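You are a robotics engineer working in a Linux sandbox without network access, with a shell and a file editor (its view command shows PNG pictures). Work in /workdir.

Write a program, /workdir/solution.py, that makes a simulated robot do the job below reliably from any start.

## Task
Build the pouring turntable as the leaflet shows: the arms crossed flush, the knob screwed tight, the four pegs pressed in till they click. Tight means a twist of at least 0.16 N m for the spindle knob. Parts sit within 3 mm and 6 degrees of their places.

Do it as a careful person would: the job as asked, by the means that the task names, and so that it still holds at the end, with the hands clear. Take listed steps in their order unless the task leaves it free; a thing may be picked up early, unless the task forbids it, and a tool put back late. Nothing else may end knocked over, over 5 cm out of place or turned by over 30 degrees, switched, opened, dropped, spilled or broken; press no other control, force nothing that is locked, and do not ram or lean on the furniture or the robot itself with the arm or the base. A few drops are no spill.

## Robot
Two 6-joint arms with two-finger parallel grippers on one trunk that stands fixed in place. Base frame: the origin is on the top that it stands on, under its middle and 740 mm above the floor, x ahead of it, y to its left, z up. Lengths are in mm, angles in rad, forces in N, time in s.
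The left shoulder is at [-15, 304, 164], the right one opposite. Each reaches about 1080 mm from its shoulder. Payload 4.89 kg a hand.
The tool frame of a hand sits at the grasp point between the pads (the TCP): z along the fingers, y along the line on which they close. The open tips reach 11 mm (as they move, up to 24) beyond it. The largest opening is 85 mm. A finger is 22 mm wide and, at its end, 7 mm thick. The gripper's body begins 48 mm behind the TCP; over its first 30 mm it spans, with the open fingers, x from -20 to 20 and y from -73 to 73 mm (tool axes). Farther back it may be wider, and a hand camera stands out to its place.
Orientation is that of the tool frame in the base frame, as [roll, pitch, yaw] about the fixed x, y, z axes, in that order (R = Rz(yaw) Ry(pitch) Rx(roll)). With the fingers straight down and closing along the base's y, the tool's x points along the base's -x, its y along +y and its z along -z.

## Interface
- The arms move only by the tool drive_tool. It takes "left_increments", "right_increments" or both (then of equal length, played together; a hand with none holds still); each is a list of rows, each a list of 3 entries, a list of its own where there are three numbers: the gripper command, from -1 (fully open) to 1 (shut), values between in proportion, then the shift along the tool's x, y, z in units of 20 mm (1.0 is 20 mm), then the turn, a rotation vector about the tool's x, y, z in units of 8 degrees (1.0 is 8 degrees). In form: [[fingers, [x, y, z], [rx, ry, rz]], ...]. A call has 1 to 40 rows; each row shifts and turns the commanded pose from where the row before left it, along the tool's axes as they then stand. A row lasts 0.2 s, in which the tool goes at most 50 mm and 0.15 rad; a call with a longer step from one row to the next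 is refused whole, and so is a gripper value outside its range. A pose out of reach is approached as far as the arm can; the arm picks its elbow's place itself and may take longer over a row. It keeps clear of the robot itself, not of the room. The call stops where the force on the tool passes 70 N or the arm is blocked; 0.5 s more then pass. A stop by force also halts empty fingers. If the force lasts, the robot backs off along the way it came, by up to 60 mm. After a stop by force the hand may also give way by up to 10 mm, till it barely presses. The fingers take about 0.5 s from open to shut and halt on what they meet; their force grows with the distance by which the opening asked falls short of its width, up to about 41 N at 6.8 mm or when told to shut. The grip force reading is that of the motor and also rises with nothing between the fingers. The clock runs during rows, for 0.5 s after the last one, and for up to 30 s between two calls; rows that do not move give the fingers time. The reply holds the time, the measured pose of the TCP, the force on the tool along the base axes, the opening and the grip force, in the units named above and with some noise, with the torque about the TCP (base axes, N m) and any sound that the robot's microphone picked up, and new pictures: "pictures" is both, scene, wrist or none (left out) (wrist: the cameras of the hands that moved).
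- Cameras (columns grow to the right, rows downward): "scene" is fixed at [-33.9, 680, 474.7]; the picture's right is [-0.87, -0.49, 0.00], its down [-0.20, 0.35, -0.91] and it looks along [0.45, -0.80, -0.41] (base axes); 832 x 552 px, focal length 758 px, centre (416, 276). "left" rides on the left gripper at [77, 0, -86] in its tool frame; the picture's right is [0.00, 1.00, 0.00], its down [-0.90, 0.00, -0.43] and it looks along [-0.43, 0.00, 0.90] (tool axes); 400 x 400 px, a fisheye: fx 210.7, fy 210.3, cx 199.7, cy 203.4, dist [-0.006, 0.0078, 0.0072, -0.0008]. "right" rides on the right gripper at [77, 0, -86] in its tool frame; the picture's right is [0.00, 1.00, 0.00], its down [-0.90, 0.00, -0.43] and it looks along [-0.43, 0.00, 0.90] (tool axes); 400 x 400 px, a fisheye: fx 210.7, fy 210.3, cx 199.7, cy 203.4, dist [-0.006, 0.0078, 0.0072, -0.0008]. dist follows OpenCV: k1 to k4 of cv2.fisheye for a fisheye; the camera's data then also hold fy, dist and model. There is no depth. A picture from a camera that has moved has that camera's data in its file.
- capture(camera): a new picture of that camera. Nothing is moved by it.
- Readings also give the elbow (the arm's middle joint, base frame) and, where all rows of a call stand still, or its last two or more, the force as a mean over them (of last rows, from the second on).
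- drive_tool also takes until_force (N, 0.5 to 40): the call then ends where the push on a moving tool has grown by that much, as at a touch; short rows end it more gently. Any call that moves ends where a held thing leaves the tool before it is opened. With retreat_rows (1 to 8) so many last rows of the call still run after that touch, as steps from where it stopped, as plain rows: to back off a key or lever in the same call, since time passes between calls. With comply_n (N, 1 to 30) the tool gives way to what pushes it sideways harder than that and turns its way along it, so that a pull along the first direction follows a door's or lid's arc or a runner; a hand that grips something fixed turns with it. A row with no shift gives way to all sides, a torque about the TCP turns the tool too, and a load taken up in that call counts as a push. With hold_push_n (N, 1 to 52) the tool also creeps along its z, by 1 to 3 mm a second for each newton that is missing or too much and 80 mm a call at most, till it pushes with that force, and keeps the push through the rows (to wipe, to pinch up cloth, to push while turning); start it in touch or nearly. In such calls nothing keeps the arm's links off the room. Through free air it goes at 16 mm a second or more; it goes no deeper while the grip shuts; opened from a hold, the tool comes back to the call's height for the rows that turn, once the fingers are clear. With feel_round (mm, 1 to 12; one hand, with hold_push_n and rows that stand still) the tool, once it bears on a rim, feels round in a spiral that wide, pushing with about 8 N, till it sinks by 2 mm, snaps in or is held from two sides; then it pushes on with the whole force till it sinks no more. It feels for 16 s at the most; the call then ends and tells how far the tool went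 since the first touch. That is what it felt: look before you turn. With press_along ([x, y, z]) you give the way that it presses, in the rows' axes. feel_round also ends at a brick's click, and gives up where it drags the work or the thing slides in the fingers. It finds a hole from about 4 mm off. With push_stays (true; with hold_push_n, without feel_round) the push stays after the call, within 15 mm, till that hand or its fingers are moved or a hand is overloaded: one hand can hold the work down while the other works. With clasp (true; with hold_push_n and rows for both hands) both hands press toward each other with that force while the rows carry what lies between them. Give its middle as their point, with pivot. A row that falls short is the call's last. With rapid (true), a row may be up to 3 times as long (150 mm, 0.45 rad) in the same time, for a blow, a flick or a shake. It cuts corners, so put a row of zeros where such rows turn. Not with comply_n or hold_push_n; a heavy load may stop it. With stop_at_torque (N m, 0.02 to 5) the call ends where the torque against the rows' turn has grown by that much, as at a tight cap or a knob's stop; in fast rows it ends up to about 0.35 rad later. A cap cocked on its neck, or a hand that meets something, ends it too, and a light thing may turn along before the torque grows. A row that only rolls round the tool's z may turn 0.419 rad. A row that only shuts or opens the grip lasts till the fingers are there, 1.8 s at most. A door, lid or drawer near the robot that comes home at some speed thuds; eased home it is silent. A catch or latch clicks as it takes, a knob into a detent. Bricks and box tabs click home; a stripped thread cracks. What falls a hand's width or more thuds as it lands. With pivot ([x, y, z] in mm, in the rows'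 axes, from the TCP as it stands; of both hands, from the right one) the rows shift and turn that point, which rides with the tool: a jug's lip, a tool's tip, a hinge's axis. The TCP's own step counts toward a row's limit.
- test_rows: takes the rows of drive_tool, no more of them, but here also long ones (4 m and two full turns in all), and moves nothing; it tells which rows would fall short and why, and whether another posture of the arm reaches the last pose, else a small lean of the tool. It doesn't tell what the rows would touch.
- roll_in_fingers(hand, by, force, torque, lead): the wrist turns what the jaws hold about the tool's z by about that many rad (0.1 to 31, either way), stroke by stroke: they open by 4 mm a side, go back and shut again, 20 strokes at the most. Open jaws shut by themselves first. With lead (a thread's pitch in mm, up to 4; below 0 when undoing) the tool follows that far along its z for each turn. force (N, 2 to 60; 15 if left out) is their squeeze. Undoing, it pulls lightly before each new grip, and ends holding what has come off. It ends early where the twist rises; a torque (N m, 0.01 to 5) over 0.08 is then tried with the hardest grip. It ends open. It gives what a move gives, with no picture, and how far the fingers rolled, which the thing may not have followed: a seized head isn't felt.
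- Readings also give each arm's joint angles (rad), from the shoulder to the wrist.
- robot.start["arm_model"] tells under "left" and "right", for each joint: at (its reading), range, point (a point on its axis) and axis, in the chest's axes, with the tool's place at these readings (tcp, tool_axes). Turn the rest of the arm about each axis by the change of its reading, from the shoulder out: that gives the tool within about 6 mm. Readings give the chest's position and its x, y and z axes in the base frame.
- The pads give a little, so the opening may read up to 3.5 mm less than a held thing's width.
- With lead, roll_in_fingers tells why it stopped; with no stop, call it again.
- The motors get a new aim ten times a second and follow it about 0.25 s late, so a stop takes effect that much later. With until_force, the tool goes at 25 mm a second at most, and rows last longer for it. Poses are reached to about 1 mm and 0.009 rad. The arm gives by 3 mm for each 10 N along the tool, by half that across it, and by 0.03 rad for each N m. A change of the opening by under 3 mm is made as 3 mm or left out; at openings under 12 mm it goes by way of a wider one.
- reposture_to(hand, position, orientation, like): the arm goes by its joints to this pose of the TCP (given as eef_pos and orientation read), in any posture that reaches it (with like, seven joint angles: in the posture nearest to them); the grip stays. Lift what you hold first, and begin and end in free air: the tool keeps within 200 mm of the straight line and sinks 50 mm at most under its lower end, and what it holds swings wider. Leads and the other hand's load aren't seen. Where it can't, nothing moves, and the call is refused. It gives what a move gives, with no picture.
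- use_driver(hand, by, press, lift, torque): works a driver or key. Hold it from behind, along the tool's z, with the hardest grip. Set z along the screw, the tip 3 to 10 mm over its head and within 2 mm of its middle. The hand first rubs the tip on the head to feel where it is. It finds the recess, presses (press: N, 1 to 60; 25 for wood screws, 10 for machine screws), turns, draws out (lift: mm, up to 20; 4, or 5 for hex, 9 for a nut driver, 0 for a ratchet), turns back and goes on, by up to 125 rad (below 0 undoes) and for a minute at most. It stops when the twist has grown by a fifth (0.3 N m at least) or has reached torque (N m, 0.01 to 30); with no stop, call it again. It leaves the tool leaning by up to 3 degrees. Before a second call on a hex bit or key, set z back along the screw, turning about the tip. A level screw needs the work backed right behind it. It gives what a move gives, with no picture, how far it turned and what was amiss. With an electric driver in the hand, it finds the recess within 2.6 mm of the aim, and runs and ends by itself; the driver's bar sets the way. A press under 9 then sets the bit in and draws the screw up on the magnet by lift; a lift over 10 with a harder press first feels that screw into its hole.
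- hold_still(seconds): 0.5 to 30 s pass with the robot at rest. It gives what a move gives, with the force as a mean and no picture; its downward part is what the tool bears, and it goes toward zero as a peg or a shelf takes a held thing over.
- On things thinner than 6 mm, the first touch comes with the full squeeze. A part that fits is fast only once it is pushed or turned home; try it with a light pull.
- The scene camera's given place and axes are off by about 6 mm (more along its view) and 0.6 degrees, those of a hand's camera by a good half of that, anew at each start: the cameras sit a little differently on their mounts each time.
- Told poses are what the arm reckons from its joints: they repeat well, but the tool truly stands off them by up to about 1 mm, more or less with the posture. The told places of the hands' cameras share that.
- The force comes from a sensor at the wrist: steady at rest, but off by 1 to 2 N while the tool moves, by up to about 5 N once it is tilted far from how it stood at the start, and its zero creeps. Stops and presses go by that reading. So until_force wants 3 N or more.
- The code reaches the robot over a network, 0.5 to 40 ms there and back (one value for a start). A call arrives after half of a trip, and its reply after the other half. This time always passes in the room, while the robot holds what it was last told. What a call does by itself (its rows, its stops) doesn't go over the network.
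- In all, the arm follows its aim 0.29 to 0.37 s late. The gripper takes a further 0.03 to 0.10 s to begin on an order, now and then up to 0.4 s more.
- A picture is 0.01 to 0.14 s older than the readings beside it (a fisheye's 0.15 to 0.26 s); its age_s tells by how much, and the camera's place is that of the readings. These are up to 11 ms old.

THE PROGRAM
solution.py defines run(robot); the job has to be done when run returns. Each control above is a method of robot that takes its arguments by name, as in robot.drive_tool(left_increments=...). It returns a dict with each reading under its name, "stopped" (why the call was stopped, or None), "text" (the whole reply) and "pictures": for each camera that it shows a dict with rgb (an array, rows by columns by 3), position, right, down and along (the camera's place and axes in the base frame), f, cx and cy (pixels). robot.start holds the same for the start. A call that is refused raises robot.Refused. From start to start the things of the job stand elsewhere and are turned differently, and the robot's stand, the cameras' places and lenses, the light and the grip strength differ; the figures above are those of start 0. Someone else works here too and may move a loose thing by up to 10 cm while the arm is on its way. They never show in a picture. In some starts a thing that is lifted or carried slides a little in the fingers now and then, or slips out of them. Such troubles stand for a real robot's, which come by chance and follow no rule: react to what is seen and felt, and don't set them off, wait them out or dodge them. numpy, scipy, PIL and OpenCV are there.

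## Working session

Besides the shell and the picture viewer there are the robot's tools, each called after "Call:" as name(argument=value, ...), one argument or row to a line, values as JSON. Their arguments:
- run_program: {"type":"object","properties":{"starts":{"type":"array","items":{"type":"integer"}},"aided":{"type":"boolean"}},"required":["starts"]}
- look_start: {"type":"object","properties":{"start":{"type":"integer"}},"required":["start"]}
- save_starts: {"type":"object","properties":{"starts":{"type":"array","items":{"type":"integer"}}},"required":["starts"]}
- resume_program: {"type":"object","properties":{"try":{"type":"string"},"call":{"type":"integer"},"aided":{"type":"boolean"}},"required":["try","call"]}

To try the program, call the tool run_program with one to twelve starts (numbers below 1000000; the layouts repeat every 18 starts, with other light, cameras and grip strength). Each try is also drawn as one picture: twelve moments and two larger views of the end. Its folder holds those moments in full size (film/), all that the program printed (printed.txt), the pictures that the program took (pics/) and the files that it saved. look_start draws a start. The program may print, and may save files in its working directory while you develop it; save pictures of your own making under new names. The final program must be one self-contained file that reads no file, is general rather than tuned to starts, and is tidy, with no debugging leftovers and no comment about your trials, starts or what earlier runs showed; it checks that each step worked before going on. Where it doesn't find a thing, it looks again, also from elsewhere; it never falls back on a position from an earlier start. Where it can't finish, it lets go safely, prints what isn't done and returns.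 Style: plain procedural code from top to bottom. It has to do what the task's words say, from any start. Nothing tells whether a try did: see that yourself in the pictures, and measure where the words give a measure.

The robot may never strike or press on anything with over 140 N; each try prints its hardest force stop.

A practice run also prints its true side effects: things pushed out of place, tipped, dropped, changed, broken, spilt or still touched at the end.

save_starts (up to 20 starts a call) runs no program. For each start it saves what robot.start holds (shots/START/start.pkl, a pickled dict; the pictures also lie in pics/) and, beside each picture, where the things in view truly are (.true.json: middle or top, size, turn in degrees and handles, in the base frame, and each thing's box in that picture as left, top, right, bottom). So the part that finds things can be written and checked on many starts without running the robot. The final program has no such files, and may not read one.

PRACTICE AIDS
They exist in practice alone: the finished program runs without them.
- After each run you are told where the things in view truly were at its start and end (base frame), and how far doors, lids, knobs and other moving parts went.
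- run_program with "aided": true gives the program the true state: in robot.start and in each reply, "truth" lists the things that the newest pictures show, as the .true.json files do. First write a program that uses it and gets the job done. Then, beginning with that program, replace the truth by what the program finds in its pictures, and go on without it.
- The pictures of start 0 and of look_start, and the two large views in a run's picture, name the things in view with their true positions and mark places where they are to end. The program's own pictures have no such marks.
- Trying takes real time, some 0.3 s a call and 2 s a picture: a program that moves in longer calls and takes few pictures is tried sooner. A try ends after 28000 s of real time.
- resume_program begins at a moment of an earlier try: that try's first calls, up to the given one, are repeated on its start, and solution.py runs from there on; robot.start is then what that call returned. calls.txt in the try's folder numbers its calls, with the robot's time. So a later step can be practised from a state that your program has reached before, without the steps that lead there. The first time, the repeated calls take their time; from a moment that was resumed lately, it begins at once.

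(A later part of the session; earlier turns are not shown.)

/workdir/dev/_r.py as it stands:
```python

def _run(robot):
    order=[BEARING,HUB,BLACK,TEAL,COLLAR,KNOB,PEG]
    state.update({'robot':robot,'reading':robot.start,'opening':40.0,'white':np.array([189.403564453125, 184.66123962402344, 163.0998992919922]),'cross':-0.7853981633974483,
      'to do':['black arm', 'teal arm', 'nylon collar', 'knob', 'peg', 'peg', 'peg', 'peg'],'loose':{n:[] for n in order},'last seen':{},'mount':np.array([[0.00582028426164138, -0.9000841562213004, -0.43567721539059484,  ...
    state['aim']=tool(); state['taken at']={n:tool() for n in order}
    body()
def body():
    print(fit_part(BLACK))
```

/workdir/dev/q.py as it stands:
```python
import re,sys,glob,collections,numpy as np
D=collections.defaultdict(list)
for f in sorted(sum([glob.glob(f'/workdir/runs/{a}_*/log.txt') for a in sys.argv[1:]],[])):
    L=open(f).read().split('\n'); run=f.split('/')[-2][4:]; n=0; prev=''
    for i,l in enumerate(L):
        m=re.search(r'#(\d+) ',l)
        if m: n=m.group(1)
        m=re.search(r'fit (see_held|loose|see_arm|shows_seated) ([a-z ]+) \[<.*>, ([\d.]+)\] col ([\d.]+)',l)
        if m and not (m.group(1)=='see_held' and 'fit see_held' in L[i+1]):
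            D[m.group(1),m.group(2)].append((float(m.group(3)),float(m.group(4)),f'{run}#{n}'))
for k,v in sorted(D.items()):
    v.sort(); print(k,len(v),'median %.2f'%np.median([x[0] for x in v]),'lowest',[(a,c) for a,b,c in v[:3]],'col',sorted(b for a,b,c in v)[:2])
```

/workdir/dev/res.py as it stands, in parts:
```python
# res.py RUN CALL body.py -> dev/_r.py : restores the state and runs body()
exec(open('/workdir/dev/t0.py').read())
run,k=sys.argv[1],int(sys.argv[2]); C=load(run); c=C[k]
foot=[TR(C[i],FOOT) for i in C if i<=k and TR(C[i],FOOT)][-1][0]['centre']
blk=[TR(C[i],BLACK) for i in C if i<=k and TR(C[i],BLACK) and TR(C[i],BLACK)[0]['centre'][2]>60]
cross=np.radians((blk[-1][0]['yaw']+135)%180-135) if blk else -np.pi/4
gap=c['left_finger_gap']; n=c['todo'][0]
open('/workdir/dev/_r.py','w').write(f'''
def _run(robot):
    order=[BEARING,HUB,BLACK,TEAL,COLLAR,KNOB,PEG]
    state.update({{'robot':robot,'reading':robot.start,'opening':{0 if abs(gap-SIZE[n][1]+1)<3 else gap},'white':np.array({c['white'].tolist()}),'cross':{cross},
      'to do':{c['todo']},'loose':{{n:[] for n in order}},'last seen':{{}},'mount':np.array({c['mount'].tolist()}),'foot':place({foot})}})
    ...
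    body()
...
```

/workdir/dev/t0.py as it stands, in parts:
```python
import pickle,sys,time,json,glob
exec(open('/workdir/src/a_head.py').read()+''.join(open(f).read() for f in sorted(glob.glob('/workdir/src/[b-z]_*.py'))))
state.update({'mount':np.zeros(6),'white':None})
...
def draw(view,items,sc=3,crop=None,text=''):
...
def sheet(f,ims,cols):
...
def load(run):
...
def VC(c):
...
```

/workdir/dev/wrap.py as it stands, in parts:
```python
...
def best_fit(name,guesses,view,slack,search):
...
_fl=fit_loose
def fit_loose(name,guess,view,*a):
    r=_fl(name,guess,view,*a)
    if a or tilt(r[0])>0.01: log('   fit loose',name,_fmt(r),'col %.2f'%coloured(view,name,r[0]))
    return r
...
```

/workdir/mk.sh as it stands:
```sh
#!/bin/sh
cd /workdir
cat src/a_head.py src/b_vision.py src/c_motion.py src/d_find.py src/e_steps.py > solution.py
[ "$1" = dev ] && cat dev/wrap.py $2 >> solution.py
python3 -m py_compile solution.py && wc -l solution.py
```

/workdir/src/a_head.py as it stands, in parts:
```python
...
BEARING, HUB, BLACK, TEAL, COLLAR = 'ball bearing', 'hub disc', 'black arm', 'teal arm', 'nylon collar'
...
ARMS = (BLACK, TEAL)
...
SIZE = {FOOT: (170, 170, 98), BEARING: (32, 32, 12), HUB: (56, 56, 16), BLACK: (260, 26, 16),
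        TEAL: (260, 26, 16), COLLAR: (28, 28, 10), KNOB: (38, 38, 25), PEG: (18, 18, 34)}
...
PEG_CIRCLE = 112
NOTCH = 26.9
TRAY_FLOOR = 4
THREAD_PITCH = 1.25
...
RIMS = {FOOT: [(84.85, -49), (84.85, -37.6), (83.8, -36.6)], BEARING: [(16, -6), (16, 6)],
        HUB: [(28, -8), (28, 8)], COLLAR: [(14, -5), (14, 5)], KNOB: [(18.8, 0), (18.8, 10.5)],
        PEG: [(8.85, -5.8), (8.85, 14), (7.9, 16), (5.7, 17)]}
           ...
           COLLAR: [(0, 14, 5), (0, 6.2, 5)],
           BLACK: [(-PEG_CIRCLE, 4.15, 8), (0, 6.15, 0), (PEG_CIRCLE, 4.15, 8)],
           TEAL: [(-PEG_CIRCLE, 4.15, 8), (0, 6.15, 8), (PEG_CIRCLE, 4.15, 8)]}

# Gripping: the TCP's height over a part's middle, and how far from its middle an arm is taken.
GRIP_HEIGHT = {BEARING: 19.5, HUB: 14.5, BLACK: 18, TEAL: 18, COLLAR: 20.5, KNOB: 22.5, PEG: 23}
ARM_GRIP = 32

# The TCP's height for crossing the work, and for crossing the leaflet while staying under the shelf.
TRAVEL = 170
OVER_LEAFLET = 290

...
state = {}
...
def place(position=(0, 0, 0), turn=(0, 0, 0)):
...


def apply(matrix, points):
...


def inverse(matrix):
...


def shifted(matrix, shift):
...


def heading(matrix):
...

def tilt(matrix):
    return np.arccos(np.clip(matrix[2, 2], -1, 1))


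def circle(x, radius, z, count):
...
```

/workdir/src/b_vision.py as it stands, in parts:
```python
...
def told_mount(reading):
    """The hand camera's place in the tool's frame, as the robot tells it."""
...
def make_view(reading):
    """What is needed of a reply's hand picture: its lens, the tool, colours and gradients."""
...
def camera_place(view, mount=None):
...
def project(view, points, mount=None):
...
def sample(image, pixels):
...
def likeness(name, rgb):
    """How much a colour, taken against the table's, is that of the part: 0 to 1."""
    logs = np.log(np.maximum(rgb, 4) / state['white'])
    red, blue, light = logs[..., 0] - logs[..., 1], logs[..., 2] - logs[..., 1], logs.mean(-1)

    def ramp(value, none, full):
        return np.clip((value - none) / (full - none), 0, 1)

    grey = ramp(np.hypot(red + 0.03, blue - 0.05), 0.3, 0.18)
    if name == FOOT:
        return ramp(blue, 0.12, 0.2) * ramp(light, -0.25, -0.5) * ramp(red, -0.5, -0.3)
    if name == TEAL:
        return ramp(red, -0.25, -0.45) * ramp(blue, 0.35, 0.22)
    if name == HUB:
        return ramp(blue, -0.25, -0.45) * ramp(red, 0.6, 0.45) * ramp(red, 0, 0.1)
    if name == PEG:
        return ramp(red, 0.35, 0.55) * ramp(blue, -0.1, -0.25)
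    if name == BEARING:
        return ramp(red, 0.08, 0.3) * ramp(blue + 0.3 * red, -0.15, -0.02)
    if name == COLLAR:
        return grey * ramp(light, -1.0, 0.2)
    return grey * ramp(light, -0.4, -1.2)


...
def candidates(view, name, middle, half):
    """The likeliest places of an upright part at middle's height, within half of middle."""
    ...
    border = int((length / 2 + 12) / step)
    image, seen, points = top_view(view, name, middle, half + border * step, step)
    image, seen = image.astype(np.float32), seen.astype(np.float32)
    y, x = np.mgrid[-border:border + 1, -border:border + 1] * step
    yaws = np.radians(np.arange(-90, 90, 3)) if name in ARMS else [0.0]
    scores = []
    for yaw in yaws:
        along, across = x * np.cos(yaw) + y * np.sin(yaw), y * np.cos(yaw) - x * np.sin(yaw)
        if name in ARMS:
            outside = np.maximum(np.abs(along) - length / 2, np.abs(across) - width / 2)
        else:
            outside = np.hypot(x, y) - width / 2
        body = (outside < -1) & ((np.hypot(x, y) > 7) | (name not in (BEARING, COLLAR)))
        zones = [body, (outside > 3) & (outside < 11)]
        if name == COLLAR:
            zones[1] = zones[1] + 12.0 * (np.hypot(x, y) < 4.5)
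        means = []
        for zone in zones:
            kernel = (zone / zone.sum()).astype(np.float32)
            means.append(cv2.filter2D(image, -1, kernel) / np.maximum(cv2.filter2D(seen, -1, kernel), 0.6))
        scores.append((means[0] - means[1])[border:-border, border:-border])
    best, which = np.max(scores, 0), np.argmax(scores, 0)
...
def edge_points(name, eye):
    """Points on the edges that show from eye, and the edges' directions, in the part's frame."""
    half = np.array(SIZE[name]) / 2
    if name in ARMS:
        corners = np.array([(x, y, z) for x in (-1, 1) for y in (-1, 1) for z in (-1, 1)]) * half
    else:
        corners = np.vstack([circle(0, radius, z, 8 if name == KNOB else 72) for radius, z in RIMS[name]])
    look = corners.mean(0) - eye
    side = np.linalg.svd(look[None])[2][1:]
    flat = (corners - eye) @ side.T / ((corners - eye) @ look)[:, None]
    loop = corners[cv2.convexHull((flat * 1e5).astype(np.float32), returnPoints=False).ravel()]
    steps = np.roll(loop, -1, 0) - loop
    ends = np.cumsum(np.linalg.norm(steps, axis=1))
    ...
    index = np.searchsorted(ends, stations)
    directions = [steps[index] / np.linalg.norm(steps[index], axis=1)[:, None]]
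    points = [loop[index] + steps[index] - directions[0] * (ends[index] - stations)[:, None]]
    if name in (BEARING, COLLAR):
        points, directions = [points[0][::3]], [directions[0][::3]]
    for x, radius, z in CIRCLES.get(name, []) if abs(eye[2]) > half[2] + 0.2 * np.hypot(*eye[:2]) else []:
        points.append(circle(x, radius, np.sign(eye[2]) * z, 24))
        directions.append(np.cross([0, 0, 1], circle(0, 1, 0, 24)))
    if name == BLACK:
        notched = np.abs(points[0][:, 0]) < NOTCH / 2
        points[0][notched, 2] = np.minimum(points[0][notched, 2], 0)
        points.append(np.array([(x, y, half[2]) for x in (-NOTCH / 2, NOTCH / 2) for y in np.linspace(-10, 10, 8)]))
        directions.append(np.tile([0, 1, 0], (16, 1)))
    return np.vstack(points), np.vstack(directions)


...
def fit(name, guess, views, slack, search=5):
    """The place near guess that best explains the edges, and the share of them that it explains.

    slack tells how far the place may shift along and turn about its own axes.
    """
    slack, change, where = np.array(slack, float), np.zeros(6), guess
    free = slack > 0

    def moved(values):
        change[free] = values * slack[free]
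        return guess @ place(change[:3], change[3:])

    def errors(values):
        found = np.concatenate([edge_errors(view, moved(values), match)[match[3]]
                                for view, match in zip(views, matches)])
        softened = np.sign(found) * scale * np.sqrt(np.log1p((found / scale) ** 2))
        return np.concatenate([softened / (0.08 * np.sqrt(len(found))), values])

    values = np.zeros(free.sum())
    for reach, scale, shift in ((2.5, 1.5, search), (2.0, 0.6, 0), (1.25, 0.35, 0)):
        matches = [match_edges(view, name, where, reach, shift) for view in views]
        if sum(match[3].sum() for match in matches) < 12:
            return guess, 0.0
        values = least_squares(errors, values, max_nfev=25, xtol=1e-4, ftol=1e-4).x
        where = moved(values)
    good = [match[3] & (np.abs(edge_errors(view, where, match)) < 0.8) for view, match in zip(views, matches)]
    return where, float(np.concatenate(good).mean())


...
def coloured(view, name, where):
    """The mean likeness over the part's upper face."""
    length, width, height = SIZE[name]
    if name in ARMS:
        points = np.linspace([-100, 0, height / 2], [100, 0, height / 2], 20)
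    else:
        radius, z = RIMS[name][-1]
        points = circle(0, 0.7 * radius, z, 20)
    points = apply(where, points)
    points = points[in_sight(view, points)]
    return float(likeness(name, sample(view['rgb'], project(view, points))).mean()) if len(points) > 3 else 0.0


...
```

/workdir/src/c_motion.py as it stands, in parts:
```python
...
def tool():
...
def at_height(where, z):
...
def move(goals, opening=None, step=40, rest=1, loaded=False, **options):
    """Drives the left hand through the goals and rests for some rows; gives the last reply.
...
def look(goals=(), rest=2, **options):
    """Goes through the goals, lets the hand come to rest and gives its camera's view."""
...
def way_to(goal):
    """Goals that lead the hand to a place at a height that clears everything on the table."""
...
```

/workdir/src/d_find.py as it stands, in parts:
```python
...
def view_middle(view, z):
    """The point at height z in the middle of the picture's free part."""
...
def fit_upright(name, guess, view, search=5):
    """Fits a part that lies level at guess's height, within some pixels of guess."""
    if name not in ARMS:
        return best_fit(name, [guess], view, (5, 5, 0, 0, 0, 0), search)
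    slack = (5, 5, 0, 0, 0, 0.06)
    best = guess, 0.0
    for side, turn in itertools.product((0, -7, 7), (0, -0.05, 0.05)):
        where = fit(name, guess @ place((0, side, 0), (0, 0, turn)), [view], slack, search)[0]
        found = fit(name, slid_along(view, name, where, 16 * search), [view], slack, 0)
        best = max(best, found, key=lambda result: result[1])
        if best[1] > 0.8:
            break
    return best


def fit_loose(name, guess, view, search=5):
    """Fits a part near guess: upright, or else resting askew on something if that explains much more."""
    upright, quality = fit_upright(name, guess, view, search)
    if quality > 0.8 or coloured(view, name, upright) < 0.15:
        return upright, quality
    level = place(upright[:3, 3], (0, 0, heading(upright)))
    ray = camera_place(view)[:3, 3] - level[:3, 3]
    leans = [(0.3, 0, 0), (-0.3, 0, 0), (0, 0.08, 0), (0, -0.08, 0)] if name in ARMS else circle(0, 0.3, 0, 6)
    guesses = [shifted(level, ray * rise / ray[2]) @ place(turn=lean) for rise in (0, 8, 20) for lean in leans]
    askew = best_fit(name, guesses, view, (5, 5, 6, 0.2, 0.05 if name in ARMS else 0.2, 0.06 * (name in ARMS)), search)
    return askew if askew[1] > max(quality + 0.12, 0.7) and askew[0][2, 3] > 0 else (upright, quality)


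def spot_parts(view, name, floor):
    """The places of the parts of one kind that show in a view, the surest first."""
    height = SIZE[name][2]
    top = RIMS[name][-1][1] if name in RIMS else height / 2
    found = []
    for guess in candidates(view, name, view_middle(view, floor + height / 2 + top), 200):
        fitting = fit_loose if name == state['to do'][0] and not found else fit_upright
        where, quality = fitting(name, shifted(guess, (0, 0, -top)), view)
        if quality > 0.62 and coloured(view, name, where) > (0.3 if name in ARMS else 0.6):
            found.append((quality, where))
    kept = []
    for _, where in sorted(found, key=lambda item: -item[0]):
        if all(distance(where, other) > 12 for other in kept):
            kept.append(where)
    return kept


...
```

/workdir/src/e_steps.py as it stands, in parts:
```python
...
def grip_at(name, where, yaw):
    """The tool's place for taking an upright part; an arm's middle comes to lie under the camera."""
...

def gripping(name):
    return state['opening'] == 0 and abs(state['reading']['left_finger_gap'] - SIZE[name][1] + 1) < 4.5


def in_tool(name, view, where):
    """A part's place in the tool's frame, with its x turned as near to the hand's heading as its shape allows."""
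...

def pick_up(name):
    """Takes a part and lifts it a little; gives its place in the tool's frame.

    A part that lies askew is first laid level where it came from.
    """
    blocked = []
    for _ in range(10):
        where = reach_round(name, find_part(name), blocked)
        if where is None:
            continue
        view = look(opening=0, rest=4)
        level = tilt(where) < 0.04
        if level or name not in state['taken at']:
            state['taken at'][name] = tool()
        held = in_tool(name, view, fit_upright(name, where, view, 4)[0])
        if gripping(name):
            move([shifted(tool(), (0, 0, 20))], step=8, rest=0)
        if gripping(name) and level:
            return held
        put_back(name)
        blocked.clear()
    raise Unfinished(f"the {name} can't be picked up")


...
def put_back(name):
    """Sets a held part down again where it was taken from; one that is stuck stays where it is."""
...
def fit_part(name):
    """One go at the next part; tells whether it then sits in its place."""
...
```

View /tmp/s.png

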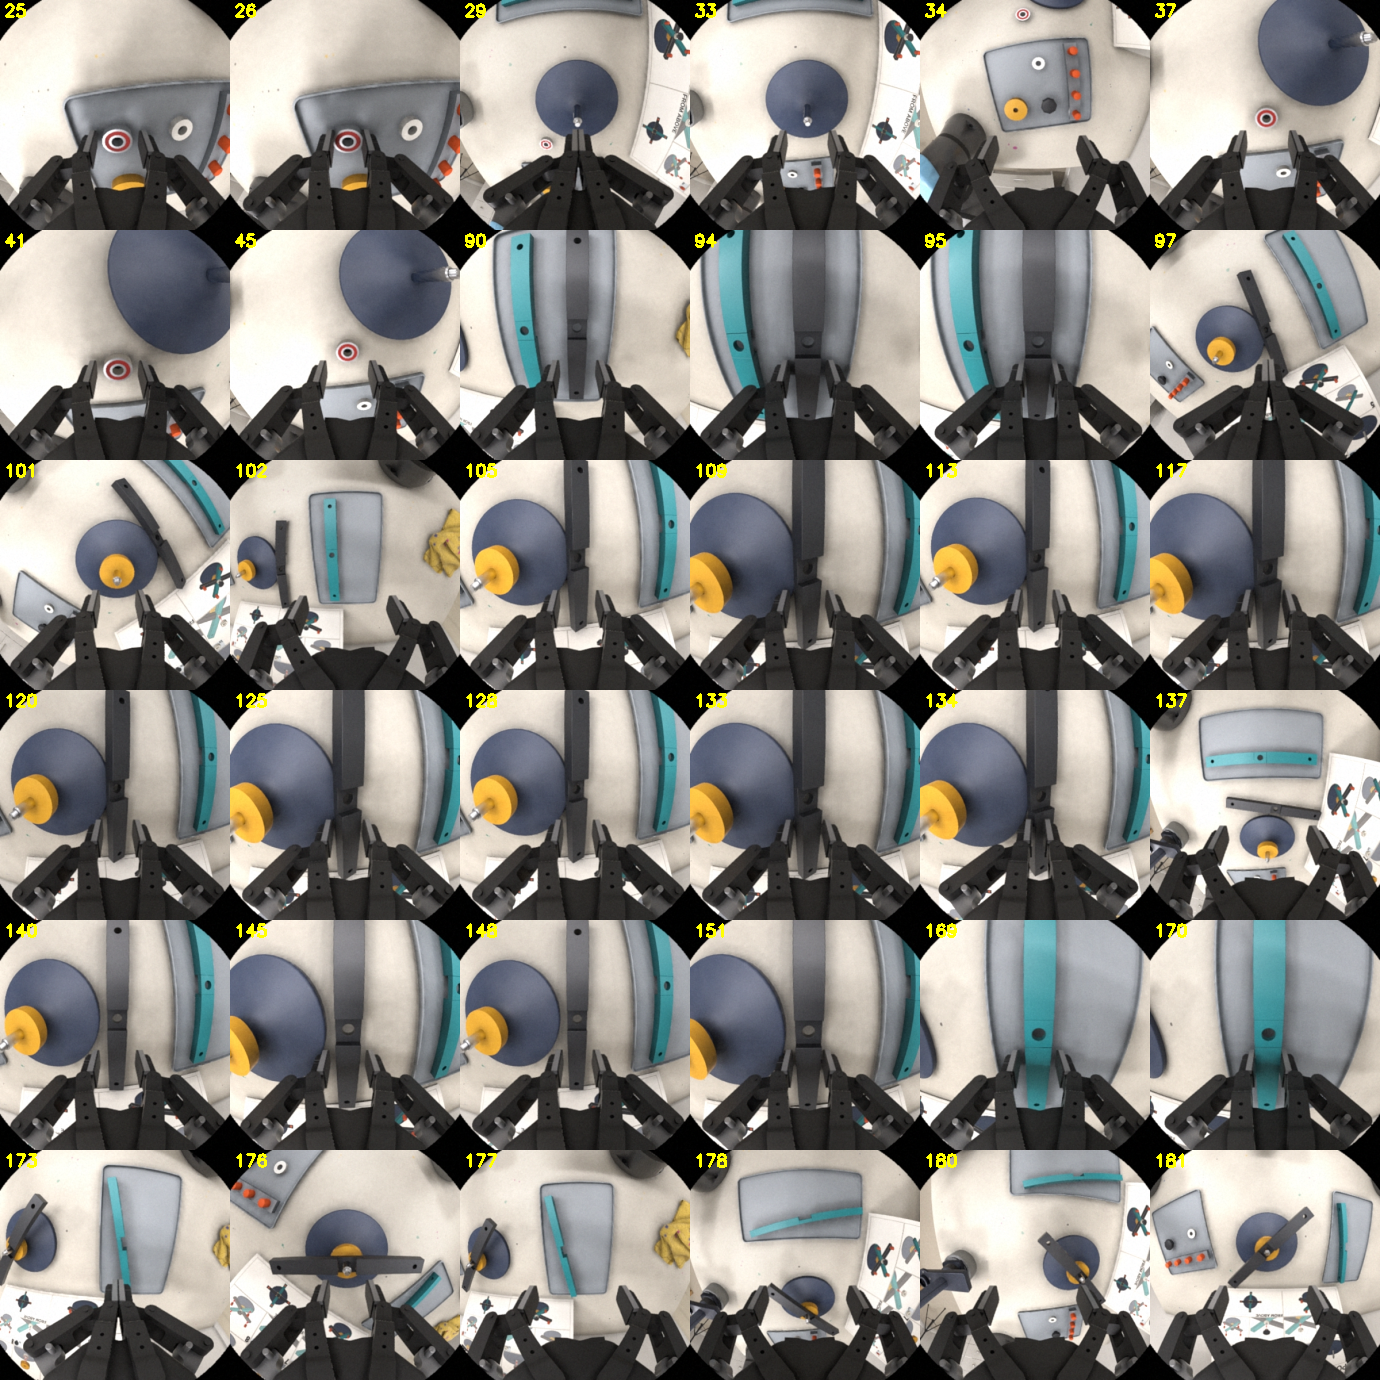

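```bash
cd /workdir && cp -r src dev/src_028 && python3 - <<'EOF'
def sub(path,a,b):
    s=open(path).read(); assert s.count(a)==1,(path,a,s.count(a)); open(path,'w').write(s.replace(a,b))
A,B,C,D,E=['src/'+f for f in ('a_head.py','b_vision.py','c_motion.py','d_find.py','e_steps.py')]
sub(A,'''def tilt(matrix):''','''def levelled(matrix):
    return place(matrix[:3, 3], (0, 0, heading(matrix)))


def tilt(matrix):''')
sub(A,'''           BLACK: [(-PEG_CIRCLE, 4.15, 8), (0, 6.15, 0), (PEG_CIRCLE, 4.15, 8)],
           TEAL: [(-PEG_CIRCLE, 4.15, 8), (0, 6.15, 8), (PEG_CIRCLE, 4.15, 8)]}
''','''           BLACK: [(-PEG_CIRCLE, 4.15, 8), (0, 6.15, 8), (PEG_CIRCLE, 4.15, 8)]}
''')
sub(B,'''    half = np.array(SIZE[name]) / 2
    if name in ARMS:
        corners''','''    if name == TEAL:
        return [values * TURNED_OVER for values in edge_points(BLACK, eye * TURNED_OVER)]
    half = np.array(SIZE[name]) / 2
    if name == BLACK:
        corners''')
sub(B,'''    if name == BLACK:
        notched = np.abs(points[0][:, 0]) < NOTCH / 2
        points[0][notched, 2] = np.minimum(points[0][notched, 2], 0)
        points.append(np.array([(x, y, half[2]) for x in (-NOTCH / 2, NOTCH / 2) for y in np.linspace(-10, 10, 8)]))
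        directions.append(np.tile([0, 1, 0], (16, 1)))
    return np.vstack(points), np.vstack(directions)
''','''    if name == BLACK and eye[2] > half[2]:
        points.append(np.array([(x, y, half[2]) for x in (-NOTCH / 2, NOTCH / 2) for y in np.linspace(-10, 10, 8)]))
        directions.append(np.tile([0, 1, 0], (16, 1)))
    points = np.vstack(points)
    if name == BLACK:
        points[(np.abs(points[:, 0]) < NOTCH / 2) & (points[:, 2] > 0), 2] = 0
    return points, np.vstack(directions)
''')
sub(A,'''NOTCH = 26.9
''','''NOTCH = 26.9
''')
sub(A,'''# Gripping:''','''# The teal arm has the black one's shape, with the notch below.
TURNED_OVER = np.array([1, -1, -1])

# Gripping:''')
sub(B,'''    slack tells how far the place may shift along and turn about its own axes.
    """
    slack, change, where = np.array(slack, float), np.zeros(6), guess
    free = slack > 0

    def moved(values):
        change[free] = values * slack[free]
        return guess @ place(change[:3], change[3:])
''','''    slack tells how far the place may shift along and turn about level axes that follow its heading.
    """
    slack, change, where = np.array(slack, float), np.zeros(6), guess
    free, level = slack > 0, levelled(guess)
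    lean = inverse(level) @ guess

    def moved(values):
        change[free] = values * slack[free]
        return level @ place(change[:3], change[3:]) @ lean
''')
sub(B,'''    length, width, height = SIZE[name]
    if name in ARMS:
        points = np.linspace([-100, 0, height / 2], [100, 0, height / 2], 20)
    else:
        radius, z = RIMS[name][-1]
        points = circle(0, 0.7 * radius, z, 20)
    points = apply(where, points)
''','''    if name in ARMS:
        points = apply(shifted(where, (0, 0, SIZE[name][2] / 2)), np.linspace([-100, 0, 0], [100, 0, 0], 20))
    else:
        radius, z = RIMS[name][-1]
        points = apply(where, circle(0, 0.7 * radius, z, 20))
''')
sub(D,'''    best = guess, 0.0
    for side, turn in itertools.product((0, -7, 7), (0, -0.05, 0.05)):
        where = fit(name, guess @ place((0, side, 0), (0, 0, turn)), [view], slack, search)[0]
''','''    best, level = (guess, 0.0), levelled(guess)
    for side, turn in itertools.product((0, -7, 7), (0, -0.05, 0.05)):
        where = fit(name, level @ place((0, side, 0), (0, 0, turn)) @ inverse(level) @ guess, [view], slack, search)[0]
''')
sub(D,'''    level = place(upright[:3, 3], (0, 0, heading(upright)))
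''','''    level = levelled(upright)
''')
EOF
cat > dev/s1.py <<'EOF'
exec(open('/workdir/dev/t0.py').read())
C=load('029_start75'); c=[c for c in C.values() if 'png' in c and c['todo'][0]==TEAL][0]; VC(c)
st=c; told=told_mount({**c,'pictures':{'left':c['pic']}})
def VP(f,gap):
    p=json.load(open(f[:-4]+'.json')); p['rgb']=cv2.imread(f)[:,:,::-1].copy()
    cam=place(p['position']); cam[:3,:3]=Rotation.from_matrix(np.array([p['right'],p['down'],p['along']]).T).as_matrix()
    T=cam@inverse(told)
    return make_view({'pictures':{'left':p},'left_eef_pos':T[:3,3],'left_orientation':Rotation.from_matrix(T[:3,:3]).as_euler('xyz'),'left_finger_gap':gap})
def F(x): return f"<{x[0,3]:.1f},{x[1,3]:.1f},{x[2,3]:.1f} h{np.degrees(heading(x)):.1f} roll{np.degrees(np.arctan2(x[2,1],x[2,2])):.0f} p{np.degrees(x[2,0]):.1f}>"
if __name__=='__main__':
  for i in (177,178,180,181,186):
    v=VP(f'/workdir/runs/028_start75/pics/{i}_left.png',85)
    for g in candidates(v,TEAL,view_middle(v,20),200)[:1]:
        g=shifted(g,(0,0,-8)); u=fit_upright(TEAL,g,v); print(i,F(g),'upright',F(u[0]),round(u[1],2),round(coloured(v,TEAL,u[0]),2))
        for r in (1,-1):
            s=fit_upright(TEAL,shifted(g,(0,0,5))@place(turn=(r*np.pi/2,0,0)),v); print('     side',F(s[0]),round(s[1],2),round(coloured(v,TEAL,s[0]),2))
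        s=fit_loose(TEAL,g,v); print('     loose',F(s[0]),round(s[1],2))
EOF
python3 dev/s1.py
```

```text
177 <331.8,236.7,12.0 h12.0 roll0 p0.0> upright <337.9,240.9,12.0 h12.4 roll0 p0.0> 0.52 0.9
     side <328.5,235.8,17.0 h12.4 roll90 p0.0> 0.9 1.0
     side <328.4,235.8,17.0 h12.4 roll-90 p0.0> 0.93 1.0
     loose <337.9,240.9,12.0 h12.4 roll0 p0.0> 0.52
178 <328.4,238.0,12.0 h12.0 roll0 p0.0> upright <306.8,236.1,12.0 h12.4 roll0 p0.0> 0.45 0.84
     side <388.4,249.5,17.0 h12.3 roll90 p0.0> 0.66 0.82
     side <328.2,236.3,17.0 h12.4 roll-90 p0.0> 0.8 0.94
     loose <306.8,236.1,12.0 h12.4 roll0 p0.0> 0.45
180 <327.4,235.3,12.0 h12.0 roll0 p0.0> upright <300.0,227.1,12.0 h12.4 roll0 p0.0> 0.48 0.99
     side <328.1,235.5,17.0 h12.4 roll90 p0.0> 0.55 1.0
     side <327.7,236.6,17.0 h13.1 roll-90 p0.0> 0.42 1.0
     loose <300.0,227.1,12.0 h12.4 roll0 p0.0> 0.48
181 <172.0,195.2,12.0 h15.0 roll0 p0.0> upright <221.6,198.0,12.0 h12.2 roll0 p0.0> 0.37 0.6
     side <220.8,211.8,17.0 h12.7 roll90 p0.0> 0.45 0.6
     side <187.8,204.1,17.0 h12.9 roll-90 p0.0> 0.42 0.47
     loose <221.6,198.0,12.0 h12.2 roll0 p0.0> 0.37
```

```bash
cd /workdir && sed -i 's/fit_upright/fit_in_plane/g' src/*.py dev/wrap.py dev/s1.py dev/q.py && python3 - <<'EOF'
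def sub(path,a,b):
    s=open(path).read(); assert s.count(a)==1,(path,a,s.count(a)); open(path,'w').write(s.replace(a,b))
A,B,C,D,E=['src/'+f for f in ('a_head.py','b_vision.py','c_motion.py','d_find.py','e_steps.py')]
sub(D,'''"""Fits a part that lies level at guess's height, within some pixels of guess."""''','''"""Fits a part that has guess's height and lean, within some pixels of guess."""''')
s=open(D).read(); i=s.index('def fit_loose'); j=s.index('def spot_parts')
s=s[:i]+'''def fit_loose(name, guess, view, search=5):
    """Fits a part near guess: lying as guess does, or else askew or on its side if that explains much more."""
    where, quality = fit_in_plane(name, guess, view, search)
    if quality > 0.8 or coloured(view, name, where) < 0.15:
        return where, quality
    level = levelled(where)
    ray = camera_place(view)[:3, 3] - level[:3, 3]
    leans = [(0.3, 0, 0), (-0.3, 0, 0), (0, 0.08, 0), (0, -0.08, 0)] if name in ARMS else circle(0, 0.3, 0, 6)
    guesses = [shifted(level, ray * rise / ray[2]) @ place(turn=lean) for rise in (0, 8, 20) for lean in leans]
    for roll in (-np.pi / 2, np.pi / 2) if name in ARMS else ():
        on_side = at_height(level, TRAY_FLOOR + SIZE[name][1] / 2) @ place(turn=(roll, 0, 0))
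        guesses.append(fit_in_plane(name, on_side, view, search)[0])
    askew = best_fit(name, guesses, view, (5, 5, 6, 0.2, 0.05 if name in ARMS else 0.2, 0.06 * (name in ARMS)), search)
    return askew if askew[1] > max(quality + 0.12, 0.7) and askew[0][2, 3] > 0 else (where, quality)


'''+s[j:]
open(D,'w').write(s)
sub(E,'''def gripping(name):
    return state['opening'] == 0 and abs(state['reading']['left_finger_gap'] - SIZE[name][1] + 1) < 4.5
''','''def gripping(name, axis=1):
    """Whether the fingers are shut on something of the part's size along an axis."""
    return state['opening'] == 0 and abs(state['reading']['left_finger_gap'] - SIZE[name][axis] + 1) < 4.5
''')
sub(E,'''def pick_up(name):
    """Takes a part and lifts it a little; gives its place in the tool's frame.

    A part that lies askew is first laid level where it came from.
    """''','''def lay_flat(name):
    """Sets an arm that is held on its side down where it came from, leaning so far that it falls right way up."""
    height = GRIP_HEIGHT[name]
    move([shifted(tool(), (0, 0, 20))], step=8, rest=0)
    view = look(way_to(shifted(state['taken at'][name], (0, 0, 30))))
    halves = apply(view['tool'], [[(ARM_GRIP + x, y, height) for x in range(-20, 21, 2)] for y in (-4, 4)])
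    solid = likeness(name, sample(view['rgb'], project(view, halves))).mean(1)
    notch_side = np.sign(solid[0] - solid[1])
    roll = TIPPING_ROLL * (notch_side if name == TEAL else -notch_side)
    leaning = state['taken at'][name] @ place((0, 0, height), (roll, 0, 0)) @ place((0, 0, -height))
    move([shifted(leaning, (0, 0, 25))])
    move([leaning], step=5, rest=0, until_force=4)
    move([shifted(tool(), (0, 0, 4))], opening=SIZE[name][2] + 6, rest=3)
    move([tool() @ place((0, 0, -30))], step=5)
    move([at_height(state['taken at'][name], 150)], step=20)
    state['last seen'][name] = tool()[:2, 3]


def pick_up(name):
    """Takes a part and lifts it a little; gives its place in the tool's frame.

    A part that lies askew or on its side is first laid level where it came from.
    """''')
sub(E,'''        held = in_tool(name, view, fit_in_plane(name, where, view, 4)[0])
        if gripping(name):
            move([shifted(tool(), (0, 0, 20))], step=8, rest=0)
        if gripping(name) and level:
            return held
        put_back(name)
        blocked.clear()
''','''        held = in_tool(name, view, fit_in_plane(name, where, view, 4)[0])
        if gripping(name):
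            move([shifted(tool(), (0, 0, 20))], step=8, rest=0)
        if gripping(name) and level:
            return held
        if name in ARMS and gripping(name, axis=2):
            lay_flat(name)
        else:
            put_back(name)
        blocked.clear()
''')
sub(A,'''ARM_GRIP = 32
''','''ARM_GRIP = 32

# How far an arm that stands on its side is rolled to make it fall flat.
TIPPING_ROLL = np.radians(43)
''')
EOF
python3 dev/s1.py 2>&1 | grep loose
cat > dev/b4.py <<'EOF'
def body():
    state['taken at'][TEAL]=grip_at(TEAL,place((315,237,12)),np.radians(1))
    state['opening']=85
    print(fit_part(TEAL))
EOF
python3 - <<'EOF'
import pickle
C=pickle.load(open('/workdir/runs/029_start75/calls.pkl','rb'))
print([c['call'] for c in C if c['todo'][0]=='teal arm'][:1])
EOF
```

```text
     loose <328.1,235.5,15.9 h12.5 roll-90 p0.6> 0.91
     loose <306.8,236.1,12.0 h12.4 roll0 p0.0> 0.45
     loose <300.0,227.1,12.0 h12.4 roll0 p0.0> 0.48
     loose <221.6,198.0,12.0 h12.2 roll0 p0.0> 0.37Traceback (most recent call last):
  File "<stdin>", line 3, in <module>
IndexError: list index out of range
```

```bash
cd /workdir && sed -i 's/on_side = at_height(level, TRAY_FLOOR/on_side = at_height(levelled(guess), TRAY_FLOOR/' src/d_find.py && python3 dev/s1.py 2>&1 | grep loose; grep -n -A4 "fit_part \[teal" runs/029_start75/log.txt | cut -c1-150
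```

```text
     loose <328.1,235.5,15.9 h12.5 roll-90 p0.6> 0.91
     loose <306.8,236.1,12.0 h12.4 roll0 p0.0> 0.45
     loose <300.0,227.1,12.0 h12.4 roll0 p0.0> 0.48
     loose <221.6,198.0,12.0 h12.2 roll0 p0.0> 0.37
205:>> fit_part [teal arm]
206-  >> thread_on [teal arm]
207-    >> pick_up [teal arm]
208-      == find_part [teal arm] -> <315.4,236.7,12.0 h1.3 t0.0>
209-      >> reach_round [teal arm, <315.4,236.7,12.0 h1.3 t0.0>, []]
```

```bash
cd /workdir && cat > dev/s2.py <<'EOF'
__name__='x'
exec(open('/workdir/dev/s1.py').read())
v=VP('/workdir/runs/028_start75/pics/178_left.png',85)
g=shifted(candidates(v,TEAL,view_middle(v,20),200)[0],(0,0,-8))
ims=[]
for r in (1,-1):
    s=fit_in_plane(TEAL,at_height(g,17)@place(turn=(r*np.pi/2,0,0)),v); print(F(s[0]),s[1])
    s2=fit(TEAL,s[0],[v],(5,5,6,0.2,0.05,0.06),5); print('  ',F(s2[0]),s2[1])
    s3=fit(TEAL,s[0],[v],(5,5,6,0.2,0.05,0.06),0); print('  ',F(s3[0]),s3[1])
ims=[draw(v,[(TEAL,s[0])],4,(190,130,110))]
sheet('/tmp/s.png',ims,1)
EOF
python3 dev/s2.py; sed -n 206,214p runs/029_start75/log.txt | cut -c1-120
```

```text
<388.4,249.5,17.0 h12.3 roll90 p0.0> 0.6617647058823529
   <387.8,250.4,12.1 h12.5 roll95 p1.2> 0.4264705882352941
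   <387.8,250.4,12.1 h12.5 roll95 p1.2> 0.4264705882352941
<328.2,236.3,17.0 h12.4 roll-90 p0.0> 0.8
   <327.2,238.9,17.1 h12.5 roll-77 p0.5> 0.65
   <327.2,238.9,17.1 h12.5 roll-77 p0.5> 0.65
  >> thread_on [teal arm]
    >> pick_up [teal arm]
      == find_part [teal arm] -> <315.4,236.7,12.0 h1.3 t0.0>
      >> reach_round [teal arm, <315.4,236.7,12.0 h1.3 t0.0>, []]
          #69 test_rows every row is in reach
        == choose_yaw [teal arm, <315.4,236.7,12.0 h1.3 t0.0>, []] -> 0.02
        #70 drive [13, 'wrist'] t151 [347.4, 237.4, 74.7] y1.2 F[0.7, 0.4, 0.6] gap40.4
             truth teal arm [315.0, 237.0, 12.0] yaw -179.0 tilt 0 in tool [32.6  0.3 62.6]
           fit upright teal arm [<314.9,236.8,12.0 h1.3 t0.0>, 0.96] col 0.97
```

View /tmp/s.png

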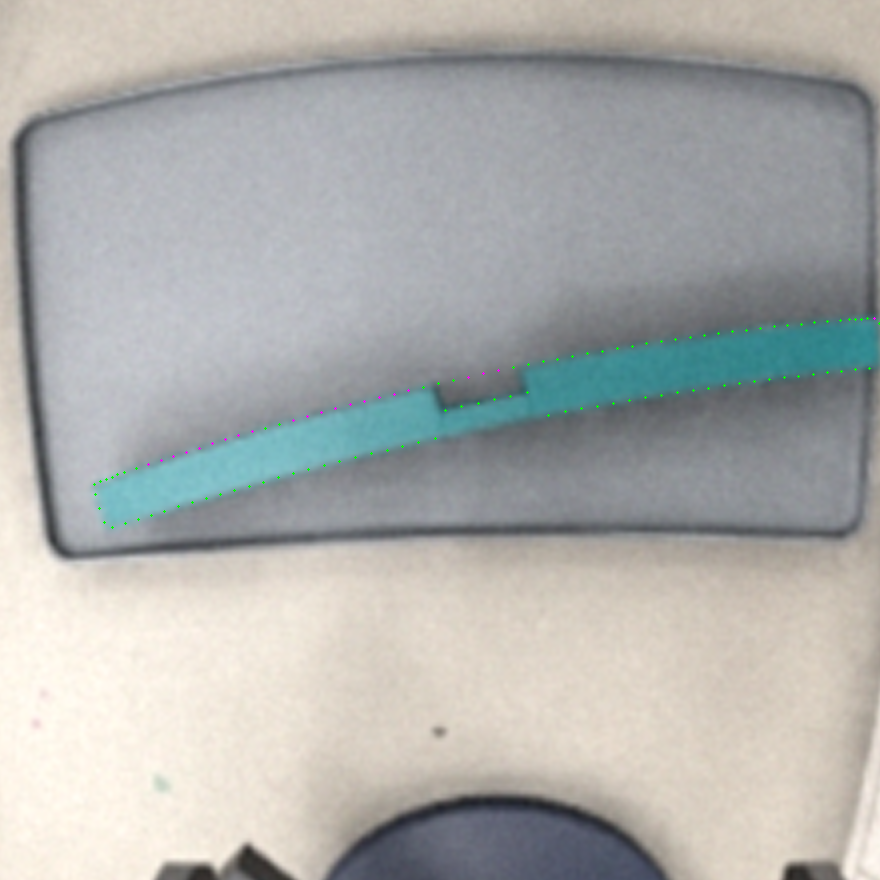

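```bash
cd /workdir && python3 - <<'EOF'
D='src/d_find.py'
s=open(D).read(); i=s.index('    for roll in (-np.pi / 2, np.pi / 2) if name'); j=s.index('def spot_parts')
s=s[:i]+'''    on_side = at_height(levelled(guess), TRAY_FLOOR + SIZE[name][1] / 2)
    fits = [fit_in_plane(name, on_side @ place(turn=(roll, 0, 0)), view, search)
            for roll in (-np.pi / 2, np.pi / 2) if name in ARMS]
    slack = (5, 5, 6, 0.2, 0.05, 0.06) if name in ARMS else (5, 5, 6, 0.2, 0.2, 0)
    fits.append(best_fit(name, guesses + [result[0] for result in fits], view, slack, search))
    askew = max(fits, key=lambda result: result[1])
    return askew if askew[1] > max(quality + 0.12, 0.7) and askew[0][2, 3] > 0 else (where, quality)


'''+s[j:]
open(D,'w').write(s)
EOF
python3 dev/s1.py 2>&1 | grep loose; python3 dev/res.py 029_start75 70 dev/b4.py && ./mk.sh dev dev/_r.py
```

```text
     loose <328.4,235.8,17.0 h12.4 roll-90 p0.0> 0.93
     loose <328.2,236.3,17.0 h12.4 roll-90 p0.0> 0.8
     loose <300.0,227.1,12.0 h12.4 roll0 p0.0> 0.48
     loose <221.6,198.0,12.0 h12.2 roll0 p0.0> 0.37
1151 solution.py
```

Call:
resume_program(
  try="028_start75",
  call=145,
  aided=true,
)

```text
start 75: the program ran to its end; ended at 365 s after 55 calls; force stops 0; side effects: none; picture: runs/030_start75/film.png
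truly, at the start (base frame, mm): spindle foot middle [334.0, 1.0, 49.0], turned 102.0 degrees; ball bearing middle [219.0, -234.0, 10.0], turned 98.0 degrees; hub disc middle [238.0, -332.0, 12.0], turned 98.0 degrees; nylon collar middle [293.0, -223.0, 9.0], turned 98.0 degrees; black arm middle [314.0, 307.0, 12.0], turned -179.0 degrees; teal arm middle [315.0, 237.0, 12.0], turned -179.0 degrees; spindle knob middle [317.0, -320.0, 17.0], turned 98.0 degrees; canvas peg middle [364.0, -192.0, 24.0], turned 98.0 degrees; canvas peg middle [371.0, -241.0, 24.0], turned 98.0 degrees; canvas peg middle [379.0, -291.0, 24.0], turned 98.0 degrees; canvas peg middle [386.0, -340.0, 24.0], turned 98.0 degrees; turntable leaflet middle [580.0, 52.0, 133.0], turned -90.0 degrees; turntable parts tray middle [301.0, -277.0, 9.0], turned -82.0 degrees; turntable arms tray middle [315.0, 272.0, 6.0], turned -89.0 degrees
truly, at the end (base frame, mm): spindle foot middle [334.0, 1.0, 49.0], turned 102.0 degrees; ball bearing middle [334.0, 1.0, 40.0], turned 91.0 degrees; hub disc middle [334.0, 1.0, 54.0], turned 113.0 degrees; nylon collar middle [293.0, -223.0, 9.0], turned 98.0 degrees; black arm middle [334.0, 1.0, 70.0], turned 135.0 degrees; teal arm middle [328.0, 236.0, 17.0], turned -168.0 degrees; spindle knob middle [317.0, -320.0, 17.0], turned 98.0 degrees; canvas peg middle [364.0, -192.0, 24.0], turned 98.0 degrees; canvas peg middle [371.0, -242.0, 24.0], turned 98.0 degrees; canvas peg middle [379.0, -291.0, 24.0], turned 98.0 degrees; canvas peg middle [386.0, -340.0, 24.0], turned 98.0 degrees; turntable arms tray middle [315.0, 272.0, 6.0], turned -89.0 degrees; turntable leaflet middle [582.0, 52.0, 133.0], turned -90.0 degrees; yellow t-shirt middle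 [265.0, 605.0, 22.0], its own corners (two of the hem, then the upper outer ends) [[316.0, 628.0, 3.0], [261.0, 599.0, 2.0], [233.0, 667.0, 1.0], [309.0, 490.0, 1.0]], the middle of its top edge [220.0, 570.0, 2.0], 22% lying open
Traceback (most recent call last):
  File "solution.py", line 1137, in run
    try: _run(p)
         ~~~~^^^
  File "solution.py", line 1147, in _run
    body()
    ~~~~^^
  File "solution.py", line 1151, in body
    print(fit_part(TEAL))
          ~~~~~~~~^^^^^^
  File "solution.py", line 1090, in g
    try: r=f(*a,**k)
           ~^^^^^^^^
  File "solution.py", line 1045, in fit_part
    return screw_on_knob() if name == KNOB else thread_on(name)
                                                ~~~~~~~~~^^^^^^
  File "solution.py", line 1090, in g
    try: r=f(*a,**k)
           ~^^^^^^^^
  File "solution.py", line 907, in thread_on
    held = pick_up(name)
  File "solution.py", line 1090, in g
    try: r=f(*a,**k)
           ~^^^^^^^^
  File "solution.py", line 803, in pick_up
    raise Unfinished(f"the {name} can't be picked up")
<run_path>.Unfinished: the teal arm can't be picked up

left ['teal arm', 'nylon collar', 'knob', 'peg', 'peg', 'peg', 'peg'] clock 365.3 calls 55 pics 21
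```

```bash
cd /workdir && head -60 runs/030_start75/log.txt | cut -c1-190
```

```text
>> fit_part [teal arm]
  >> thread_on [teal arm]
    >> pick_up [teal arm]
        #1 drive [3, 'wrist'] t274 [319.8, 270.5, 200.7] y0.2 F[0.5, -0.6, -0.2] gap85.2
             fit upright teal arm [<338.5,240.7,12.0 h12.4 t0.0>, 0.52] col 0.90
             fit upright teal arm [<328.5,235.4,17.0 h12.4 t90.0>, 0.93] col 1.00
             fit upright teal arm [<328.6,235.5,17.0 h12.4 t90.0>, 0.93] col 1.00
             fit loose teal arm [<328.5,235.4,17.0 h12.4 t90.0>, 0.93] col 1.00
        == spot_parts [view, teal arm, 4] -> [<328.5,235.4,17.0 h12.4 t90.0>]
        == spot_parts [view, nylon collar, 4] -> []
        == spot_parts [view, knob, 4] -> []
        == spot_parts [view, peg, 7] -> []
      == find_part [teal arm] -> <328.5,235.4,17.0 h12.4 t90.0>
      >> reach_round [teal arm, <328.5,235.4,17.0 h12.4 t90.0>, []]
          #2 test_rows every row is in reach
        == choose_yaw [teal arm, <328.5,235.4,17.0 h12.4 t90.0>, []] -> 0.22
        #3 drive [7, 'wrist'] t278 [359.1, 242.5, 79.7] y12.3 F[0.2, -0.4, 0.6] gap40.0
             truth teal arm [328.0, 236.0, 17.0] yaw -168.0 tilt 90 in tool [31.5  0.2 62.9]
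           fit upright teal arm [<390.2,249.2,17.0 h12.4 t90.0>, 0.64] col 0.85
           fit upright teal arm [<390.2,249.2,17.0 h12.4 t90.0>, 0.64] col 0.85
           fit upright teal arm [<390.2,249.2,17.0 h12.4 t90.0>, 0.64] col 0.85
           fit fit_loose teal arm [<389.6,250.0,14.3 h12.5 t94.4>, 0.72] col 0.76
           fit loose teal arm [<390.2,249.2,17.0 h12.4 t90.0>, 0.64] col 0.85
        #4 drive [2] t280 [421.9, 256.0, 69.9] y12.2 F[-0.2, -0.2, 0.2] gap40.0
        #5 drive [4, 8] t282 [421.5, 255.8, 35.1] y12.7 F[0.9, -0.4, 0.2] gap40.0
        #6 drive [2, 'wrist'] t284 [421.5, 255.8, 35.1] y12.7 F[0.5, -0.1, 0.2] gap40.0
             truth teal arm [328.0, 236.0, 17.0] yaw -168.0 tilt 90 in tool [95.6  1.2 17.7]
           fit upright teal arm [<379.2,246.7,17.0 h12.2 t90.0>, 0.59] col 0.83
           fit upright teal arm [<379.2,246.7,17.0 h12.2 t90.0>, 0.59] col 0.83
           fit upright teal arm [<380.3,247.0,17.0 h12.2 t90.0>, 0.57] col 0.81
           fit fit_loose teal arm [<377.4,247.8,15.1 h12.4 t96.7>, 0.74] col 0.76
           fit loose teal arm [<377.4,247.8,15.1 h12.4 t96.7>, 0.74] col 0.76
        #7 drive [3] t286 [421.3, 255.8, 80.2] y12.7 F[0.2, 0.0, -0.6] gap40.0
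      << reach_round  -> None
      == find_part [teal arm] -> <377.4,247.8,15.1 h12.4 t96.7>
      >> reach_round [teal arm, <377.4,247.8,15.1 h12.4 t96.7>, []]
          #8 test_rows every row is in reach
        == choose_yaw [teal arm, <377.4,247.8,15.1 h12.4 t96.7>, []] -> 0.22
        #9 drive [9, 'wrist'] t288 [408.7, 254.5, 77.6] y12.2 F[0.4, -0.1, 0.8] gap40.0
             truth teal arm [328.0, 236.0, 17.0] yaw -168.0 tilt 90 in tool [82.7 -1.  60.8]
           fit upright teal arm [<434.0,259.7,16.9 h12.2 t96.7>, 0.47] col 0.55
           fit upright teal arm [<441.1,259.8,17.0 h12.1 t90.0>, 0.57] col 0.60
           fit upright teal arm [<441.0,259.9,17.0 h12.2 t90.0>, 0.56] col 0.60
           fit fit_loose teal arm [<441.1,260.8,16.4 h12.3 t93.3>, 0.61] col 0.60
           fit loose teal arm [<434.0,259.7,16.9 h12.2 t96.7>, 0.47] col 0.55
      << reach_round  -> None
        #10 drive [8, 'wrist'] t291 [320.5, 270.5, 200.7] y0.3 F[0.7, -0.9, -0.5] gap85.2
             fit upright teal arm [<337.9,240.7,12.0 h12.5 t0.0>, 0.53] col 0.90
             fit upright teal arm [<328.4,235.6,17.0 h12.5 t90.0>, 0.92] col 1.00
             fit upright teal arm [<328.6,235.7,17.0 h12.5 t90.0>, 0.90] col 1.00
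             fit loose teal arm [<328.1,235.3,15.6 h12.6 t90.3>, 0.93] col 1.00
        == spot_parts [view, teal arm, 4] -> [<328.1,235.3,15.6 h12.6 t90.3>]
        == spot_parts [view, nylon collar, 4] -> []
        == spot_parts [view, knob, 4] -> []
        == spot_parts [view, peg, 7] -> []
      == find_part [teal arm] -> <328.1,235.3,15.6 h12.6 t90.3>
      >> reach_round [teal arm, <328.1,235.3,15.6 h12.6 t90.3>, []]
          #11 test_rows every row is in reach
        == choose_yaw [teal arm, <328.1,235.3,15.6 h12.6 t90.3>, []] -> 0.22
        #12 drive [7, 'wrist'] t296 [359.2, 241.9, 79.0] y12.3 F[0.7, -0.2, 0.6] gap40.4
```

```bash
cd /workdir && python3 - <<'EOF'
def sub(path,a,b):
    s=open(path).read(); assert s.count(a)==1,(path,a,s.count(a)); open(path,'w').write(s.replace(a,b))
B='src/b_vision.py'
sub(B,'''    if name == BLACK and eye[2] > half[2]:
        points.append(np.array([(x, y, half[2]) for x in (-NOTCH / 2, NOTCH / 2) for y in np.linspace(-10, 10, 8)]))
        directions.append(np.tile([0, 1, 0], (16, 1)))
    points = np.vstack(points)
''','''    walls = (-NOTCH / 2, NOTCH / 2)
    if name == BLACK and eye[2] > half[2]:
        points.append([(x, y, half[2]) for x in walls for y in np.linspace(-10, 10, 8)])
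        directions.append([(0, 1, 0)] * 16)
    if name == BLACK and abs(eye[1]) > 1.5 * abs(eye[2]):
        points.append([(x, np.sign(eye[1]) * half[1], z) for x in walls for z in np.linspace(2, 7, 8)])
        directions.append([(0, 0, 1)] * 16)
    points = np.vstack(points)
''')
EOF
cat > dev/s3.py <<'EOF'
exec(open('/workdir/dev/t0.py').read())
def F(x): return f"<{x[0,3]:.1f},{x[1,3]:.1f},{x[2,3]:.1f} h{np.degrees(heading(x)):.1f} roll{np.degrees(np.arctan2(x[2,1],x[2,2])):.0f} p{np.degrees(x[2,0]):.1f}>"
C=load('030_start75'); ims=[]
for k in (1,3,6,9):
    v=VC(C[k])
    for r in (1,-1):
        g=place((328.3,235.6,17),(0,0,np.radians(12.4)))@place(turn=(r*np.pi/2,0,0))
        s=fit_in_plane(TEAL,g,v,10); l=fit_loose(TEAL,g,v,10); print(k,F(s[0]),round(s[1],2),'| loose',F(l[0]),round(l[1],2))
    ims.append(draw(v,[(TEAL,l[0])],2))
sheet('/tmp/s.png',ims[1:3],2)
EOF
python3 dev/s3.py
```

```text
1 <328.3,235.4,17.0 h12.4 roll90 p0.0> 0.93 | loose <328.3,235.4,17.0 h12.4 roll90 p0.0> 0.93
1 <188.2,204.7,17.0 h12.4 roll-90 p0.0> 0.6 | loose <328.5,235.4,16.4 h12.4 roll89 p0.1> 0.93
3 <327.6,235.4,17.0 h12.4 roll90 p0.0> 0.86 | loose <327.6,235.4,17.0 h12.4 roll90 p0.0> 0.86
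3 <468.1,266.5,17.0 h12.5 roll-90 p0.0> 0.58 | loose <327.6,235.4,17.0 h12.4 roll90 p0.0> 0.86
6 <327.5,235.5,17.0 h12.3 roll90 p0.0> 0.86 | loose <327.5,235.5,17.0 h12.3 roll90 p0.0> 0.86
6 <327.1,234.9,17.0 h12.6 roll-90 p0.0> 0.83 | loose <327.1,234.9,17.0 h12.6 roll-90 p0.0> 0.83
9 <327.7,234.9,17.0 h12.6 roll90 p0.0> 0.85 | loose <327.7,234.9,17.0 h12.6 roll90 p0.0> 0.85
9 <328.4,235.0,17.0 h12.6 roll-90 p0.0> 0.77 | loose <328.4,235.0,17.0 h12.6 roll-90 p0.0> 0.77
```

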